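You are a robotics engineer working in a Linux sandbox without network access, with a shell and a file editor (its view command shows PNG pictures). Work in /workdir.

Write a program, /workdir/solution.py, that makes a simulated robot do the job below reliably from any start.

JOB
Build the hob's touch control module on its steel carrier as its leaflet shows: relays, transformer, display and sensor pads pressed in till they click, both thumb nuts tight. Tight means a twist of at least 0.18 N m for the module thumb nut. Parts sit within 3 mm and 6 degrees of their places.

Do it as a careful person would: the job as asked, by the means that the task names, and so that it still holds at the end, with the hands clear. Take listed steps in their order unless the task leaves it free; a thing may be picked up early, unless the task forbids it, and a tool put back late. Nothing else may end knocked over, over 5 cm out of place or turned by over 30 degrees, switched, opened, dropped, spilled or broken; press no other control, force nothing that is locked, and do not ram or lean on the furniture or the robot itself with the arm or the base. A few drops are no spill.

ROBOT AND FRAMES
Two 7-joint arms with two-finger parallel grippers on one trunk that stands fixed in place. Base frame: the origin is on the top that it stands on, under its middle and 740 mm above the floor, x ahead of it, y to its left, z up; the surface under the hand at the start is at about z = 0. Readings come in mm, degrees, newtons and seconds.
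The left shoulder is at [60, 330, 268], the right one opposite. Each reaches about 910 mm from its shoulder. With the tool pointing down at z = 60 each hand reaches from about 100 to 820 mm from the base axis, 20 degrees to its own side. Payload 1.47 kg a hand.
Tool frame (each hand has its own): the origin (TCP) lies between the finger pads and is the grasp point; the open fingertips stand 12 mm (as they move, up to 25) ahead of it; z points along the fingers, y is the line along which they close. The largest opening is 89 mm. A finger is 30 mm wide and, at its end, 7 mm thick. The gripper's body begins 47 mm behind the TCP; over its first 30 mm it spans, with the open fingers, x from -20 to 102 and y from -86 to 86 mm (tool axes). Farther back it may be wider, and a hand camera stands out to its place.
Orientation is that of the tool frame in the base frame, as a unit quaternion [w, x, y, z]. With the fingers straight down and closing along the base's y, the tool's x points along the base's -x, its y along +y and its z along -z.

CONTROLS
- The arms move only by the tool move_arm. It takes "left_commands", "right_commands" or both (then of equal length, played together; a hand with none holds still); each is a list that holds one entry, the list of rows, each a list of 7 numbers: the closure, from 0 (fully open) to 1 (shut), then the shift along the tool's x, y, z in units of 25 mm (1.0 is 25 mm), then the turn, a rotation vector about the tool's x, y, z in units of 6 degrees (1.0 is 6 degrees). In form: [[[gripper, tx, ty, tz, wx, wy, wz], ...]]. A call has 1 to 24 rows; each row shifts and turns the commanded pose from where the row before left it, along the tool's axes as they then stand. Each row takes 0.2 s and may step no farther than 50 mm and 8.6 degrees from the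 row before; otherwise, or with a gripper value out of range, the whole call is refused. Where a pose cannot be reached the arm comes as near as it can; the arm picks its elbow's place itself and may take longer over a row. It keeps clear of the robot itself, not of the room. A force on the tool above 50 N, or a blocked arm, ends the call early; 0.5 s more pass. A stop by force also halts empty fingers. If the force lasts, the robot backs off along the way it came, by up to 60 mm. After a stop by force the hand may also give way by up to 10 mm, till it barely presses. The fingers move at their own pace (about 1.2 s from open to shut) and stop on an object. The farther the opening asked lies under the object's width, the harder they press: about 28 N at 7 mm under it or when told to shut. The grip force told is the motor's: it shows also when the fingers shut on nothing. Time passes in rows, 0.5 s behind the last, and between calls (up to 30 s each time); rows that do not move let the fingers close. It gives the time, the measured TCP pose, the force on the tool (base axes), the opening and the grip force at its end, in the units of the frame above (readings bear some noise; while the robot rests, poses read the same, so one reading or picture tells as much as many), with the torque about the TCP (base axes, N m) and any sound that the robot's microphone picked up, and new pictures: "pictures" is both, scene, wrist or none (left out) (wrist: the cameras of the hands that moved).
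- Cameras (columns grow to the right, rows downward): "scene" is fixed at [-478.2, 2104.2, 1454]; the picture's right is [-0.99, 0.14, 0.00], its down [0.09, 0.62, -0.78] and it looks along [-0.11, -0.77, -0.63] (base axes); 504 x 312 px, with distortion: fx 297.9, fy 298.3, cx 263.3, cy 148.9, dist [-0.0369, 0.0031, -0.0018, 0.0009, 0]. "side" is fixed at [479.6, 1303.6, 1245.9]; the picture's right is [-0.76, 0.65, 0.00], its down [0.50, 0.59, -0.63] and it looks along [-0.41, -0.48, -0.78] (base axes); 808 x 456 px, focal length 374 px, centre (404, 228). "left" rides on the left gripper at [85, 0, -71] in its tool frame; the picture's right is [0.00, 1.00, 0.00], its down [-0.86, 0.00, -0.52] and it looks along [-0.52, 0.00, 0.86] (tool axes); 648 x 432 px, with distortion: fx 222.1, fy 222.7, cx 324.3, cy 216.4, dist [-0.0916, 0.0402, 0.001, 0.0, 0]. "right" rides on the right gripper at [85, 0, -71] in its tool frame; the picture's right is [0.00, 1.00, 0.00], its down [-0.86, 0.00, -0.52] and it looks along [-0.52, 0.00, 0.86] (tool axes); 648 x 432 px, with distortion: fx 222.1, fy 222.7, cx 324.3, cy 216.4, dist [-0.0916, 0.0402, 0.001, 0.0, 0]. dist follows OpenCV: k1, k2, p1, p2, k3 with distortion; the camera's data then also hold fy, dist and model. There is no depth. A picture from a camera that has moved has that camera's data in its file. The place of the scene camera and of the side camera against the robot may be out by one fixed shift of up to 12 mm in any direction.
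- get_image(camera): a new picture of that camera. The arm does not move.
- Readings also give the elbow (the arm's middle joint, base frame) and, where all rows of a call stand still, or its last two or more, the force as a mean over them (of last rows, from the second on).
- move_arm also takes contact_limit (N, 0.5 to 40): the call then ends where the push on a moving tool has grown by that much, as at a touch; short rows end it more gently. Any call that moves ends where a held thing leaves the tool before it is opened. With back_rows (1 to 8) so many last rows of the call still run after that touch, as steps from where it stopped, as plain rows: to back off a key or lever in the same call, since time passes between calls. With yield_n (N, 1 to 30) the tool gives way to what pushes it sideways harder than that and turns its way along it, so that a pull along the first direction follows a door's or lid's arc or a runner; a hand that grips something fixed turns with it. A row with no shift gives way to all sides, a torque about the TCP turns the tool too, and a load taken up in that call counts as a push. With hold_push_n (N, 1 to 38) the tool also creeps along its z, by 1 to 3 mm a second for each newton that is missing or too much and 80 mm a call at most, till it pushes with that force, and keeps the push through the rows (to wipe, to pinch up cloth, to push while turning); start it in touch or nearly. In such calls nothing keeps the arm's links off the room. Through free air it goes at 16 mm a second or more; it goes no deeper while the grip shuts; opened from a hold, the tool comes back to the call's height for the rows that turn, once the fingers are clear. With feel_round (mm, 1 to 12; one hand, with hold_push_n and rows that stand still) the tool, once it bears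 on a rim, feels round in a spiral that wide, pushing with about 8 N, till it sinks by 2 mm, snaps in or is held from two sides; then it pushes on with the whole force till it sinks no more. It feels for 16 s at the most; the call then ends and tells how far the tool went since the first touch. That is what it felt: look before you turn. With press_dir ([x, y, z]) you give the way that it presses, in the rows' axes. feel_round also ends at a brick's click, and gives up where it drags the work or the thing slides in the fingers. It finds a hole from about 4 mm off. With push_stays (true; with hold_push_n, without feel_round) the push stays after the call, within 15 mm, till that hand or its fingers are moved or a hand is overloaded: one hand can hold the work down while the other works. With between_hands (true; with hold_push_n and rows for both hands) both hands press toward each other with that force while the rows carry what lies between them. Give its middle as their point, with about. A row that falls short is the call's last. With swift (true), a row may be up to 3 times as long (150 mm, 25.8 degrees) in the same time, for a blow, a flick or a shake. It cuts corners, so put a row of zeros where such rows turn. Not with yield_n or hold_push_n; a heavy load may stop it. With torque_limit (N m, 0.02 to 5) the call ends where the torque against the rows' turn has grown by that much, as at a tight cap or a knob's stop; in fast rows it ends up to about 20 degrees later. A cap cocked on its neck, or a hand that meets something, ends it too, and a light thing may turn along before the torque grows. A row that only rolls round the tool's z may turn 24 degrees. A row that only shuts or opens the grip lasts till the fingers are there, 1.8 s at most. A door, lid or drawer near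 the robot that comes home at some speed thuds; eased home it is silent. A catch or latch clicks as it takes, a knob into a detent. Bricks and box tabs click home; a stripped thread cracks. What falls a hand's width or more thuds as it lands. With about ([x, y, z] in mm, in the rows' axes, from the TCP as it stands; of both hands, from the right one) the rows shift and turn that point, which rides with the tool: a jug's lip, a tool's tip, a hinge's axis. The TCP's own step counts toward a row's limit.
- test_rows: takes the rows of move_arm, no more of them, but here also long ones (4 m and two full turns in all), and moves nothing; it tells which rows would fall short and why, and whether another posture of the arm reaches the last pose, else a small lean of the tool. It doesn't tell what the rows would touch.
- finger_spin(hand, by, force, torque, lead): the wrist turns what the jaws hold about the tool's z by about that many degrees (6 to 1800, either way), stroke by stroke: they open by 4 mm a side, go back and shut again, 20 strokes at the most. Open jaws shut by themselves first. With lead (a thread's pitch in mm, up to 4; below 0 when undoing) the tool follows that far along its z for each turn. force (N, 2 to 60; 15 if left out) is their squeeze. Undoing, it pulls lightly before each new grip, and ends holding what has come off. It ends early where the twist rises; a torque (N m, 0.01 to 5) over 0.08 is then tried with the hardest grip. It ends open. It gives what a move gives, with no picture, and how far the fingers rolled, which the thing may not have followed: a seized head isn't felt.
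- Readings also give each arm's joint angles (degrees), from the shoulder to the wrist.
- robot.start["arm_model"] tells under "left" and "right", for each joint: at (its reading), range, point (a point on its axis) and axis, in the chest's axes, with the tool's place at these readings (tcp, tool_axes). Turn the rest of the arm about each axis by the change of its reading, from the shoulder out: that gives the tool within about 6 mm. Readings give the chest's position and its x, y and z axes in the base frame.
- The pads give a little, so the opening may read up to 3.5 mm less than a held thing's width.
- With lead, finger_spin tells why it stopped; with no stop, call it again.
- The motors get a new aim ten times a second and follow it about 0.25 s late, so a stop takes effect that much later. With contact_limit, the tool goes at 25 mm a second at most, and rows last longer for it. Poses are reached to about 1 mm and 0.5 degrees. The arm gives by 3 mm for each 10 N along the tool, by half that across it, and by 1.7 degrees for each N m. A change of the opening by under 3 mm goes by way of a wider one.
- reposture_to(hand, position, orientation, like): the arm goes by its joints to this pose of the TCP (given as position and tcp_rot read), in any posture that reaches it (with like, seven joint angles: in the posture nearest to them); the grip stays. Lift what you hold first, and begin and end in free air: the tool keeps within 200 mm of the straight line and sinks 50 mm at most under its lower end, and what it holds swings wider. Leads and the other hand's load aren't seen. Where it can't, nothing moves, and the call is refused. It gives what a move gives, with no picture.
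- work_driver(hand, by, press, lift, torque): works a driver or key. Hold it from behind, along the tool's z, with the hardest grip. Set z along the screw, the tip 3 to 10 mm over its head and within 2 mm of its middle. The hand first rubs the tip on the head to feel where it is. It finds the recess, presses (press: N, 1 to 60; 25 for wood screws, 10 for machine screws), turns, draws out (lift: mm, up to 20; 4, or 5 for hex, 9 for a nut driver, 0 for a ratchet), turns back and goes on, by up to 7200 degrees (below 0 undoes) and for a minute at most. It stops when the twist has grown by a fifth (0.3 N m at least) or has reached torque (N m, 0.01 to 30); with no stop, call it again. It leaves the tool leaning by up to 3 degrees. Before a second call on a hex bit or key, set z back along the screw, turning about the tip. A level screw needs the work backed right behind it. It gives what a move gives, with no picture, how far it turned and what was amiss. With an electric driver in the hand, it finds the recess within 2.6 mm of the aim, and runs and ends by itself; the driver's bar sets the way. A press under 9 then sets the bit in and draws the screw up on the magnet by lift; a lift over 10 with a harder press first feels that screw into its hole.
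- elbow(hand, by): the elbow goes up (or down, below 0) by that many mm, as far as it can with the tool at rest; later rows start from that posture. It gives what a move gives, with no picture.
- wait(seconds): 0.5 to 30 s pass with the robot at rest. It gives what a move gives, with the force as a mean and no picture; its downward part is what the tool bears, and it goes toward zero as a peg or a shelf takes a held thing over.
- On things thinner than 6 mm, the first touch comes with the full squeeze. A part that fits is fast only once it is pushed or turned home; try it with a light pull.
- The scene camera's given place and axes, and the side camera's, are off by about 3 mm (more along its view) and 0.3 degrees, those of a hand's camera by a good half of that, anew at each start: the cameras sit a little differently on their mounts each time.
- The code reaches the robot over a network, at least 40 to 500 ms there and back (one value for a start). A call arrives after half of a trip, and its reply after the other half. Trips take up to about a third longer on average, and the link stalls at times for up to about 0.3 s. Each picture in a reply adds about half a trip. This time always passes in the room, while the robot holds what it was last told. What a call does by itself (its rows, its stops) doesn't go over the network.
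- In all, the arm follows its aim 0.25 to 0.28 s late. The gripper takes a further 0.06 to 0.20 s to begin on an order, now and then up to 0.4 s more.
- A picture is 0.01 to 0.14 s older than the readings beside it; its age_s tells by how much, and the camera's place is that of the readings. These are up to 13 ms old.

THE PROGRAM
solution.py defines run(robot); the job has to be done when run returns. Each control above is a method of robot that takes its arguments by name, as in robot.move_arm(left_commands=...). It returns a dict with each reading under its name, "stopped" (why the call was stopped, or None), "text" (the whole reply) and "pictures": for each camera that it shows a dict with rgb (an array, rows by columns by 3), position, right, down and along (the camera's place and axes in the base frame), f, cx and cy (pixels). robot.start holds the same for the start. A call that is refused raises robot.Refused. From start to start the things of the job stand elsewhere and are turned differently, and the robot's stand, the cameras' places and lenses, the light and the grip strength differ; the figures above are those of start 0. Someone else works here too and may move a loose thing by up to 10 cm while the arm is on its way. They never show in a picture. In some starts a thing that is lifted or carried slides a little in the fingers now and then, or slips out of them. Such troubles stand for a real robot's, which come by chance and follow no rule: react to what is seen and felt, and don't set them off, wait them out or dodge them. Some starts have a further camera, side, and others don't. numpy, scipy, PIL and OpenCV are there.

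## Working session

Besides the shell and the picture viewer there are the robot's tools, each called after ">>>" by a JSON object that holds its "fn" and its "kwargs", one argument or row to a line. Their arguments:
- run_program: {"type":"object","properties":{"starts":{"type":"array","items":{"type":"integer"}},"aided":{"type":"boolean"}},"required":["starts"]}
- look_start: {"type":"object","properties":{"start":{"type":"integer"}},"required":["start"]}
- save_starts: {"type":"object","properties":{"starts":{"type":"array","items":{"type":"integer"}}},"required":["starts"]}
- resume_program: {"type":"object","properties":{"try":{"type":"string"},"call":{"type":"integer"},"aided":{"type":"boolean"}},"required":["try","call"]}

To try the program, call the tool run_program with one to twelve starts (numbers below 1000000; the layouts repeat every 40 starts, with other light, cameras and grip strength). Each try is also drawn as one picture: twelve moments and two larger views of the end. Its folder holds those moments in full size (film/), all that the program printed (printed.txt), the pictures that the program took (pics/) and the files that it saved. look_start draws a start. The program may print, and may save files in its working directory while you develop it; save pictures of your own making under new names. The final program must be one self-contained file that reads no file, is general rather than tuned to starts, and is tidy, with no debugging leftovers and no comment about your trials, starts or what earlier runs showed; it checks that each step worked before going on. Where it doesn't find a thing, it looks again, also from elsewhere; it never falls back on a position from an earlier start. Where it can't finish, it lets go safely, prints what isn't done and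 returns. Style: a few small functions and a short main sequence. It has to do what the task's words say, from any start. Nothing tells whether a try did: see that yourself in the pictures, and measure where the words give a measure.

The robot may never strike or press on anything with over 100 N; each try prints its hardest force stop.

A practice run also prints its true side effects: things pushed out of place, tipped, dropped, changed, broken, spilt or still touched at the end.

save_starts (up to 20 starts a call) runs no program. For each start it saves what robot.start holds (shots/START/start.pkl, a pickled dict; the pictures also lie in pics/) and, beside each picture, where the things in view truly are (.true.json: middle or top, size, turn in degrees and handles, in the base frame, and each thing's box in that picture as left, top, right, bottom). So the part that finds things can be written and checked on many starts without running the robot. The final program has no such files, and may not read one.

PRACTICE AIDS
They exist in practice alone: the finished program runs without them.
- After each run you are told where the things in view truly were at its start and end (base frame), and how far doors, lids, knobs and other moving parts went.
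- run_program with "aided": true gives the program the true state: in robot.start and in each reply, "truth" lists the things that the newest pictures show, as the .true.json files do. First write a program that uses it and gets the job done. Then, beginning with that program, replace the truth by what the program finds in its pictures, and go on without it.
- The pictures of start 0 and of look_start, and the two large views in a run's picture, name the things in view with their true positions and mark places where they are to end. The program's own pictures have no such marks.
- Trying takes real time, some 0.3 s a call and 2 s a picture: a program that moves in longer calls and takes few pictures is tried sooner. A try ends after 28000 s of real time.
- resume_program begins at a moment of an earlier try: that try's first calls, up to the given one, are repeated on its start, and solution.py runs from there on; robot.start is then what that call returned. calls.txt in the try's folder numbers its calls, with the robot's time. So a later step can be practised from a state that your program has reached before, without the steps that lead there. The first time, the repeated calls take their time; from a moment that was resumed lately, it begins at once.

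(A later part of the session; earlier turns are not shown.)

>>> {"fn": "run_program", "kwargs": {
  "starts": [0,2,8,13,18,27,28,36],
  "aided": true
}}

```text
start 0: the program ran to its end; ended at 967 s after 563 calls; force stops 0; side effects: none; picture: runs/030_start0/film.png
truly, at the start (base frame, mm): module carrier middle [366.0, 106.0, 37.0], turned 164.0 degrees; brown power board middle [319.0, 430.0, 28.0], turned -89.0 degrees; green touch board middle [429.0, 432.0, 29.0], turned -89.0 degrees; white spacer middle [347.0, 254.0, 15.0], turned 169.0 degrees; white spacer middle [302.0, -295.0, 15.0], turned 32.0 degrees; blue relay middle [179.0, -171.0, 10.0], turned -115.0 degrees; blue relay middle [440.0, -340.0, 10.0], turned -56.0 degrees; blue relay middle [223.0, -17.0, 8.0], turned -161.0 degrees; small transformer middle [308.0, -40.0, 21.0], turned 69.0 degrees; digit display middle [277.0, -128.0, 16.0], turned -79.0 degrees; sensor pad middle [188.0, 4.0, 8.0], turned -71.0 degrees; sensor pad middle [459.0, -202.0, 8.0], turned -55.0 degrees; sensor pad middle [485.0, -36.0, 8.0], turned 101.0 degrees; module thumb nut middle [457.0, -91.0, 8.0], turned 168.0 degrees; module thumb nut middle [376.0, -21.0, 7.0], turned 13.0 degrees; leaflet middle [625.0, -267.0, 133.0], turned -90.0 degrees
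truly, at the end (base frame, mm): module carrier middle [366.0, 106.0, 37.0], turned 164.0 degrees; brown power board middle [319.0, 433.0, 28.0], turned -89.0 degrees; green touch board middle [429.0, 432.0, 29.0], turned -89.0 degrees; white spacer middle [347.0, 254.0, 15.0], turned 169.0 degrees; blue relay middle [179.0, -171.0, 10.0], turned -115.0 degrees; blue relay middle [440.0, -340.0, 10.0], turned -56.0 degrees; blue relay middle [223.0, -17.0, 8.0], turned -161.0 degrees; blue relay middle [150.0, -53.0, 10.0], turned -71.0 degrees; small transformer middle [308.0, -40.0, 21.0], turned 69.0 degrees; digit display middle [277.0, -128.0, 16.0], turned -79.0 degrees; module thumb nut middle [457.0, -91.0, 8.0], turned 168.0 degrees; module thumb nut middle [376.0, -21.0, 7.0], turned 13.0 degrees
Trying again: the seat of the power board is out of reach.
Trying again: the seat of the power board is out of reach.
Trying again: the seat of the power board is out of reach.
Trying again: the seat of the power board is out of reach.
Trying again: the seat of the power board is out of reach.
Trying again: the seat of the power board is out of reach.
Giving up: the power board could not be fitted. Not fitted: power board, relay, relay, relay, relay, transformer, spacer, spacer, touch board, thumb nut, thumb nut, display, sensor pad, sensor pad, sensor pad

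start 2: the program ran to its end; ended at 4794 s after 3085 calls; force stops 0; side effects: none; picture: runs/030_start2/film.png
truly, at the start (base frame, mm): module carrier middle [293.0, -58.0, 37.0], turned -34.0 degrees; brown power board middle [283.0, 257.0, 28.0], turned -84.0 degrees; green touch board middle [393.0, 268.0, 29.0], turned -84.0 degrees; white spacer middle [445.0, -561.0, 15.0], turned 62.0 degrees; white spacer middle [479.0, -500.0, 15.0], turned -122.0 degrees; blue relay middle [112.0, -428.0, 10.0], turned -97.0 degrees; blue relay middle [299.0, -346.0, 19.0], turned 141.0 degrees; blue relay middle [366.0, -370.0, 19.0], turned 13.0 degrees; blue relay middle [315.0, -214.0, 8.0], turned 71.0 degrees; small transformer middle [276.0, -559.0, 12.0], turned 33.0 degrees; digit display middle [337.0, -540.0, 7.0], turned -125.0 degrees; sensor pad middle [345.0, -510.0, 11.0], turned 126.0 degrees; sensor pad middle [141.0, -217.0, 8.0], turned -176.0 degrees; sensor pad middle [152.0, -406.0, 8.0], turned 157.0 degrees; module thumb nut middle [112.0, -511.0, 7.0], turned 5.0 degrees; module thumb nut middle [457.0, -315.0, 8.0], turned 18.0 degrees
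truly, at the end (base frame, mm): module carrier middle [292.0, -58.0, 37.0], turned -34.0 degrees; brown power board middle [293.0, -58.0, 27.0], turned -34.0 degrees; green touch board middle [293.0, -58.0, 62.0], turned -34.0 degrees; sensor pad middle [235.0, -19.0, 67.0], turned -173.0 degrees; sensor pad middle [264.0, -38.0, 68.0], turned 112.0 degrees; sensor pad middle [152.0, -406.0, 8.0], turned 157.0 degrees; module thumb nut middle [207.0, 1.0, 67.0], turned 155.0 degrees
Trying again: the right arm was stopped on its way.
Trying again: the left arm was stopped on its way.
Trying again: the right arm was stopped on its way.
Trying again: the seat of the thumb nut is out of reach.
Trying again: the seat of the thumb nut is out of reach.
Trying again: the seat of the thumb nut is out of reach.
Trying again: the seat of the thumb nut is out of reach.
Trying again: there is no way to grip the sensor pad.
Trying again: there is no way to grip the sensor pad.
Trying again: there is no way to grip the sensor pad.
Trying again: there is no way to grip the sensor pad.
Trying again: there is no way to grip the sensor pad.
Trying again: there is no way to grip the sensor pad.
Trying again: there is no way to grip the sensor pad.
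Giving up: the sensor pad could not be fitted. Not fitted: sensor pad

start 8: the program ran to its end; ended at 2305 s after 1177 calls; force stops 0; side effects: none; picture: runs/030_start8/film.png
truly, at the start (base frame, mm): module carrier middle [279.0, 135.0, 37.0], turned -90.0 degrees; brown power board middle [309.0, 448.0, 28.0], turned -89.0 degrees; green touch board middle [419.0, 450.0, 29.0], turned -89.0 degrees; white spacer middle [209.0, -273.0, 15.0], turned 68.0 degrees; white spacer middle [457.0, 92.0, 15.0], turned -85.0 degrees; blue relay middle [358.0, 195.0, 10.0], turned -20.0 degrees; blue relay middle [171.0, 174.0, 10.0], turned -98.0 degrees; blue relay middle [201.0, -193.0, 11.0], turned -106.0 degrees; blue relay middle [419.0, -303.0, 8.0], turned -120.0 degrees; small transformer middle [209.0, -123.0, 17.0], turned -176.0 degrees; digit display middle [454.0, -65.0, 14.0], turned -57.0 degrees; sensor pad middle [140.0, 123.0, 8.0], turned 171.0 degrees; sensor pad middle [72.0, 62.0, 8.0], turned -145.0 degrees; sensor pad middle [353.0, -319.0, 8.0], turned 125.0 degrees; module thumb nut middle [287.0, -273.0, 16.0], turned 142.0 degrees; module thumb nut middle [387.0, -209.0, 16.0], turned 29.0 degrees
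truly, at the end (base frame, mm): module carrier middle [278.0, 133.0, 37.0], turned -90.0 degrees; brown power board middle [279.0, 134.0, 27.0], turned -90.0 degrees; green touch board middle [279.0, 134.0, 62.0], turned -90.0 degrees; white spacer middle [279.0, 29.0, 42.0], turned -168.0 degrees; white spacer middle [278.0, 237.0, 42.0], turned -52.0 degrees; blue relay middle [279.0, 149.0, 37.0], turned -90.0 degrees; blue relay middle [279.0, 119.0, 37.0], turned -91.0 degrees; blue relay middle [279.0, 179.0, 37.0], turned -90.0 degrees; blue relay middle [279.0, 209.0, 37.0], turned -89.0 degrees; small transformer middle [279.0, 74.0, 39.0], turned -89.0 degrees; digit display middle [279.0, 116.0, 67.0], turned 90.0 degrees; sensor pad middle [279.0, 64.0, 67.0], turned 166.0 degrees; sensor pad middle [279.0, 169.0, 67.0], turned 0.0 degrees; sensor pad middle [279.0, 204.0, 67.0], turned -155.0 degrees; module thumb nut middle [279.0, 29.0, 67.0], turned 126.0 degrees; module thumb nut middle [278.0, 237.0, 67.0], turned 54.0 degrees
Trying again: the module is not where it was.

start 13: the program ran to its end; ended at 2679 s after 1555 calls; force stops 0; side effects: none; picture: runs/030_start13/film.png
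truly, at the start (base frame, mm): module carrier middle [279.0, 85.0, 37.0], turned -90.0 degrees; brown power board middle [321.0, 414.0, 28.0], turned -88.0 degrees; green touch board middle [431.0, 417.0, 29.0], turned -88.0 degrees; white spacer middle [170.0, 130.0, 15.0], turned -74.0 degrees; blue relay middle [116.0, -117.0, 10.0], turned 44.0 degrees; blue relay middle [445.0, -11.0, 10.0], turned -52.0 degrees; blue relay middle [388.0, -40.0, 10.0], turned 123.0 degrees; small transformer middle [191.0, 181.0, 12.0], turned 110.0 degrees; digit display middle [395.0, 114.0, 7.0], turned -147.0 degrees; sensor pad middle [290.0, -340.0, 8.0], turned -70.0 degrees; sensor pad middle [402.0, 66.0, 8.0], turned -142.0 degrees; sensor pad middle [468.0, -203.0, 8.0], turned 90.0 degrees; module thumb nut middle [471.0, -131.0, 12.0], turned 96.0 degrees; ribbed kit board middle [381.0, 416.0, 12.0], turned -88.0 degrees; leaflet middle [625.0, 110.0, 133.0], turned -90.0 degrees; leaflet middle [625.0, -317.0, 133.0], turned -90.0 degrees
truly, at the end (base frame, mm): module carrier middle [276.0, 85.0, 37.0], turned -90.0 degrees; brown power board middle [277.0, 85.0, 27.0], turned -90.0 degrees; green touch board middle [276.0, 86.0, 62.0], turned -91.0 degrees; white spacer middle [277.0, 189.0, 42.0], turned 155.0 degrees; blue relay middle [277.0, 100.0, 37.0], turned -91.0 degrees; blue relay middle [277.0, 160.0, 37.0], turned -88.0 degrees; blue relay middle [277.0, 130.0, 37.0], turned -91.0 degrees; small transformer middle [277.0, 25.0, 39.0], turned 90.0 degrees; digit display middle [276.0, 68.0, 67.0], turned -91.0 degrees; sensor pad middle [277.0, 121.0, 67.0], turned 6.0 degrees; sensor pad middle [277.0, 156.0, 67.0], turned -108.0 degrees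; sensor pad middle [275.0, 16.0, 67.0], turned 3.0 degrees; module thumb nut middle [277.0, 189.0, 67.0], turned -83.0 degrees; module thumb nut middle [275.0, -19.0, 67.0], turned -23.0 degrees
Trying again: the seat of the spacer is out of reach.
Trying again: the seat of the spacer is out of reach.
Trying again: the seat of the spacer is out of reach.
Trying again: the seat of the spacer is out of reach.

start 18: the program ran to its end; ended at 1523 s after 810 calls; force stops 0; side effects: none; picture: runs/030_start18/film.png
truly, at the start (base frame, mm): module carrier middle [276.0, 152.0, 37.0], turned -91.0 degrees; brown power board middle [288.0, 458.0, 28.0], turned -83.0 degrees; green touch board middle [398.0, 471.0, 29.0], turned -83.0 degrees; white spacer middle [352.0, 159.0, 15.0], turned 101.0 degrees; white spacer middle [407.0, -166.0, 24.0], turned -160.0 degrees; blue relay middle [220.0, -332.0, 10.0], turned -167.0 degrees; blue relay middle [369.0, -333.0, 10.0], turned 106.0 degrees; blue relay middle [347.0, -91.0, 19.0], turned 154.0 degrees; digit display middle [153.0, 38.0, 7.0], turned 177.0 degrees; sensor pad middle [150.0, 164.0, 8.0], turned 153.0 degrees; sensor pad middle [438.0, -268.0, 17.0], turned -163.0 degrees; module thumb nut middle [459.0, -144.0, 9.0], turned -89.0 degrees; module thumb nut middle [457.0, -207.0, 10.0], turned 22.0 degrees; leaflet middle [625.0, 160.0, 133.0], turned -90.0 degrees; ribbed kit board middle [348.0, 465.0, 12.0], turned -83.0 degrees; kit board with a blue mat middle [334.0, -160.0, 11.0], turned -90.0 degrees
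truly, at the end (base frame, mm): module carrier middle [276.0, 152.0, 37.0], turned -91.0 degrees; brown power board middle [277.0, 153.0, 28.0], turned -91.0 degrees; green touch board middle [398.0, 471.0, 29.0], turned -83.0 degrees; white spacer middle [352.0, 159.0, 15.0], turned 101.0 degrees; blue relay middle [277.0, 168.0, 37.0], turned -93.0 degrees; blue relay middle [71.0, 47.0, 10.0], turned 25.0 degrees; small transformer middle [127.0, -195.0, 12.0], turned 58.0 degrees; digit display middle [153.0, 38.0, 7.0], turned 177.0 degrees; sensor pad middle [118.0, -75.0, 8.0], turned -63.0 degrees; sensor pad middle [150.0, 164.0, 8.0], turned 153.0 degrees; module thumb nut middle [459.0, -144.0, 9.0], turned -89.0 degrees; module thumb nut middle [457.0, -207.0, 10.0], turned 22.0 degrees
Trying again: there is no way to grip the relay.
Trying again: there is no way to grip the relay.
Trying again: there is no way to grip the relay.
Trying again: there is no way to grip the relay.
Trying again: there is no way to grip the relay.
Trying again: there is no way to grip the relay.
Trying again: there is no way to grip the relay.
Giving up: the relay could not be fitted. Not fitted: relay, transformer, spacer, spacer, touch board, thumb nut, thumb nut, display, sensor pad, sensor pad, sensor pad

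start 27: the program ran to its end; ended at 915 s after 546 calls; force stops 0; side effects: none; picture: runs/030_start27/film.png
truly, at the start (base frame, mm): module carrier middle [214.0, 76.0, 37.0], turned -174.0 degrees; brown power board middle [280.0, 416.0, 28.0], turned -85.0 degrees; green touch board middle [390.0, 427.0, 29.0], turned -85.0 degrees; white spacer middle [385.0, 230.0, 15.0], turned -106.0 degrees; white spacer middle [364.0, 171.0, 15.0], turned 31.0 degrees; blue relay middle [416.0, -225.0, 19.0], turned 166.0 degrees; blue relay middle [484.0, -156.0, 10.0], turned 44.0 degrees; blue relay middle [231.0, -55.0, 19.0], turned -92.0 degrees; blue relay middle [190.0, -110.0, 8.0], turned -16.0 degrees; small transformer middle [444.0, 37.0, 12.0], turned -78.0 degrees; digit display middle [278.0, -353.0, 7.0], turned -86.0 degrees; sensor pad middle [210.0, -163.0, 8.0], turned 83.0 degrees; sensor pad middle [298.0, -12.0, 8.0], turned 88.0 degrees; sensor pad middle [446.0, 96.0, 8.0], turned -78.0 degrees; module thumb nut middle [256.0, -229.0, 16.0], turned 173.0 degrees; module thumb nut middle [433.0, -82.0, 16.0], turned -89.0 degrees
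truly, at the end (base frame, mm): module carrier middle [214.0, 76.0, 37.0], turned -174.0 degrees; brown power board middle [282.0, 419.0, 28.0], turned -84.0 degrees; green touch board middle [390.0, 427.0, 29.0], turned -85.0 degrees; white spacer middle [385.0, 230.0, 15.0], turned -106.0 degrees; white spacer middle [364.0, 171.0, 15.0], turned 31.0 degrees; blue relay middle [416.0, -225.0, 19.0], turned 166.0 degrees; blue relay middle [484.0, -156.0, 10.0], turned 44.0 degrees; blue relay middle [231.0, -55.0, 19.0], turned -92.0 degrees; blue relay middle [190.0, -110.0, 8.0], turned -16.0 degrees; small transformer middle [444.0, 37.0, 12.0], turned -78.0 degrees; digit display middle [278.0, -353.0, 7.0], turned -86.0 degrees; sensor pad middle [210.0, -163.0, 8.0], turned 83.0 degrees; sensor pad middle [446.0, 96.0, 8.0], turned -78.0 degrees; module thumb nut middle [256.0, -229.0, 16.0], turned 173.0 degrees; module thumb nut middle [433.0, -82.0, 16.0], turned -89.0 degrees
Trying again: the seat of the power board is out of reach.
Trying again: the seat of the power board is out of reach.
Trying again: the seat of the power board is out of reach.
Trying again: the seat of the power board is out of reach.
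Trying again: the seat of the power board is out of reach.
Trying again: the seat of the power board is out of reach.
Giving up: the power board could not be fitted. Not fitted: power board, relay, relay, relay, relay, transformer, spacer, spacer, touch board, thumb nut, thumb nut, display, sensor pad, sensor pad, sensor pad

start 28: the program ran to its end; ended at 2039 s after 1256 calls; force stops 0; side effects: none; picture: runs/030_start28/film.png
truly, at the start (base frame, mm): module carrier middle [225.0, 93.0, 37.0], turned -165.0 degrees; brown power board middle [283.0, 372.0, 28.0], turned -101.0 degrees; green touch board middle [391.0, 351.0, 29.0], turned -101.0 degrees; white spacer middle [429.0, 162.0, 15.0], turned 156.0 degrees; white spacer middle [184.0, -199.0, 15.0], turned -40.0 degrees; blue relay middle [497.0, -176.0, 10.0], turned 134.0 degrees; blue relay middle [252.0, -431.0, 10.0], turned -14.0 degrees; blue relay middle [414.0, -35.0, 10.0], turned -27.0 degrees; blue relay middle [281.0, -208.0, 19.0], turned 30.0 degrees; small transformer middle [309.0, -100.0, 12.0], turned 46.0 degrees; digit display middle [397.0, -458.0, 7.0], turned -55.0 degrees; sensor pad middle [464.0, -312.0, 8.0], turned -82.0 degrees; sensor pad middle [247.0, -117.0, 8.0], turned 172.0 degrees; sensor pad middle [428.0, -157.0, 17.0], turned 13.0 degrees; module thumb nut middle [156.0, -393.0, 7.0], turned -49.0 degrees; module thumb nut middle [187.0, -268.0, 7.0], turned 58.0 degrees
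truly, at the end (base frame, mm): module carrier middle [225.0, 92.0, 37.0], turned -165.0 degrees; brown power board middle [226.0, 92.0, 28.0], turned -165.0 degrees; green touch board middle [226.0, 92.0, 62.0], turned -165.0 degrees; module thumb nut middle [156.0, -393.0, 7.0], turned -49.0 degrees; module thumb nut middle [187.0, -268.0, 7.0], turned 58.0 degrees
Trying again: the seat of the power board is out of reach.
Trying again: there is no way to grip the thumb nut.
Trying again: there is no way to grip the thumb nut.
Trying again: there is no way to grip the thumb nut.
Trying again: there is no way to grip the thumb nut.
Trying again: there is no way to grip the thumb nut.
Trying again: there is no way to grip the thumb nut.
Giving up: the thumb nut could not be fitted. Not fitted: thumb nut, thumb nut, display, sensor pad, sensor pad, sensor pad

start 36: the program crashed; ended at 1527 s after 691 calls; force stops 0; side effects: none; picture: runs/030_start36/film.png
truly, at the start (base frame, mm): module carrier middle [282.0, 125.0, 37.0], turned 4.0 degrees; brown power board middle [321.0, 473.0, 28.0], turned -84.0 degrees; green touch board middle [430.0, 485.0, 29.0], turned -84.0 degrees; white spacer middle [341.0, 218.0, 15.0], turned -145.0 degrees; white spacer middle [225.0, -26.0, 15.0], turned -93.0 degrees; blue relay middle [444.0, -12.0, 8.0], turned 168.0 degrees; blue relay middle [204.0, -110.0, 8.0], turned 114.0 degrees; blue relay middle [272.0, -274.0, 19.0], turned 21.0 degrees; blue relay middle [80.0, 88.0, 10.0], turned 62.0 degrees; small transformer middle [306.0, -336.0, 12.0], turned 22.0 degrees; digit display middle [471.0, -248.0, 9.0], turned 101.0 degrees; sensor pad middle [372.0, -116.0, 17.0], turned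 -79.0 degrees; sensor pad middle [140.0, -157.0, 8.0], turned 134.0 degrees; sensor pad middle [307.0, -301.0, 8.0], turned 169.0 degrees; module thumb nut middle [69.0, -253.0, 7.0], turned 101.0 degrees; module thumb nut middle [356.0, -3.0, 7.0], turned -19.0 degrees
truly, at the end (base frame, mm): module carrier middle [282.0, 125.0, 37.0], turned 4.0 degrees; brown power board middle [281.0, 126.0, 28.0], turned 4.0 degrees; green touch board middle [283.0, 124.0, 62.0], turned 4.0 degrees; blue relay middle [266.0, 125.0, 37.0], turned 3.0 degrees; small transformer middle [341.0, 129.0, 39.0], turned 3.0 degrees; digit display middle [471.0, -248.0, 9.0], turned 101.0 degrees; sensor pad middle [372.0, -116.0, 17.0], turned -79.0 degrees; sensor pad middle [61.0, -157.0, 8.0], turned 136.0 degrees; sensor pad middle [307.0, -301.0, 8.0], turned 169.0 degrees; module thumb nut middle [69.0, -253.0, 7.0], turned 101.0 degrees; module thumb nut middle [178.0, 118.0, 67.0], turned 11.0 degrees; kit board with a blue mat middle [334.0, -160.0, 11.0], turned -90.0 degrees
Trying again: the right arm was stopped on its way.
Traceback (most recent call last):
  File "solution.py", line 1545, in run
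    try: _run(robot)
         ~~~~^^^^^^^
  File "solution.py", line 1423, in run
    install_with_care(cell, kind, flat(x, 0, z))
    ~~~~~~~~~~~~~~~~~^^^^^^^^^^^^^^^^^^^^^^^^^^^
  File "solution.py", line 1522, in install_with_care
    _care(cell, kind, seat); step = len(cell.fitted) - 1
    ~~~~~^^^^^^^^^^^^^^^^^^
  File "solution.py", line 1413, in install_with_care
    return install(cell, kind, seat)
  File "solution.py", line 1476, in g
    try: r = f(*a, **k)
             ~^^^^^^^^^
  File "solution.py", line 1385, in install
    arm = fetch(cell, kind, seat)
  File "solution.py", line 1306, in fetch
    part = cell.find_board(kind) if kind in BOARDS else cell.find_part(kind)
                                                        ~~~~~~~~~~~~~~^^^^^^
  File "solution.py", line 1108, in find_part
    part = self.examine(place) if unlikeness <= doubt else None
           ~~~~~~~~~~~~^^^^^^^
  File "solution.py", line 1476, in g
    try: r = f(*a, **k)
             ~^^^^^^^^^
  File "solution.py", line 1078, in examine
    found = find_parts(views, self.room, point - 70, point + 70, self.furniture, .8)
  File "solution.py", line 918, in find_parts
    for cells in unexplained():
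                 ~~~~~~~~~~~^^
  File "solution.py", line 913, in unexplained
    return [points[patch] for patch in patches(opened((taken >= 2) & (taken >= share * seen), 3))]
                                               ~~~~~~^^^^^^^^^^^^^^^^^^^^^^^^^^^^^^^^^^^^^^^^^^^
  File "solution.py", line 442, in opened
    return cv2.dilate(cv2.erode(mask.astype(np.uint8), kernel), kernel, anchor=((size - 1) // 2,) * 2) > 0
                                ^^^^^^^^^^^
AttributeError: 'bool' object has no attribute 'astype'
```

```bash
cd /workdir; pkill -f "sleep 120"; awk 'NR%6==1' /tmp/mem.log | cut -c1-90; for s in 0 2 8 13 18 27 28 36; do echo "== $s" $(tail -1 runs/030_start$s/log.txt) refused $(grep -c refused runs/030_start$s/log.txt) testrows $(grep -c test_rows runs/030_start$s/log.txt); done; grep -h "refused" runs/030_start*/log.txt | sed 's/.*refused//' | cut -c1-50 | sort | uniq -c; grep -h "test_rows" runs/030_start*/log.txt | sed 's/.*test_rows//; s/[0-9.]\+/N/g' | cut -c1-150 | sort | uniq -c | sort -rn | head -20
```

```text
19:15:46 Mem: 3987 284 3668 13 253 3702 0 0.62 0.33 0.19 1/119 4489
19:27:47 Mem: 3987 1368 2496 13 347 2619 24 2.38 1.65 1.00 4/158 4606
19:39:47 Mem: 3987 1120 2711 13 384 2866 18 0.55 1.06 1.03 1/150 4669
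19:51:48 Mem: 3987 890 2986 13 341 3096 12 0.95 0.94 0.97 2/140 4731
20:03:48 Mem: 3987 766 3226 13 224 3220 9 0.34 0.48 0.70 1/134 4784
20:15:48 Mem: 3987 632 3381 13 194 3355 6 0.27 0.30 0.47 1/129 4836
20:27:48 Mem: 3987 457 3587 13 132 3529 3 0.06 0.08 0.25 1/123 4889
20:39:49 Mem: 3987 473 3571 13 133 3514 3 0.11 0.13 0.17 1/124 4932
20:51:49 Mem: 3987 463 3581 13 133 3524 3 0.13 0.17 0.17 1/124 4976
21:03:49 Mem: 3987 306 3743 13 123 3681 0 0.04 0.14 0.16 1/121 5021
== 0 515 966.5 END real 1313 cpu 164 refused 48 testrows 0
== 2 2302 4794.3 END real 6318 cpu 670 refused 783 testrows 16
== 8 1177 2304.6 END real 3047 cpu 227 refused 0 testrows 0
== 13 1385 2679.2 END real 3815 cpu 313 refused 170 testrows 0
== 18 806 1522.6 END real 1967 cpu 252 refused 4 testrows 0
== 27 498 915.5 END real 1297 cpu 166 refused 48 testrows 0
== 28 1087 2039.2 END real 2668 cpu 318 refused 169 testrows 9
== 36 680 1526.1 END real 2038 cpu 142 refused 11 testrows 0
   1233  reposture_to it found no way there; nothing moved
     14  right hand would fall short: row N (row N: the arm would meet the robot's body; short by N mm and N degrees; no clear posture reaches the last pose f
      4  right hand would fall short: row N, N, N (row N: the arm would meet the robot's body; short by N mm and N degrees; no clear posture reaches the last 
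      4  right hand would fall short: row N, N (row N: the arm would meet the robot's body; short by N mm and N degrees; no clear posture reaches the last pos
      3  right hand would fall short: row N, N, N, N (row N: the arm would meet the robot's body; short by N mm and N degrees; no clear posture reaches the la
```

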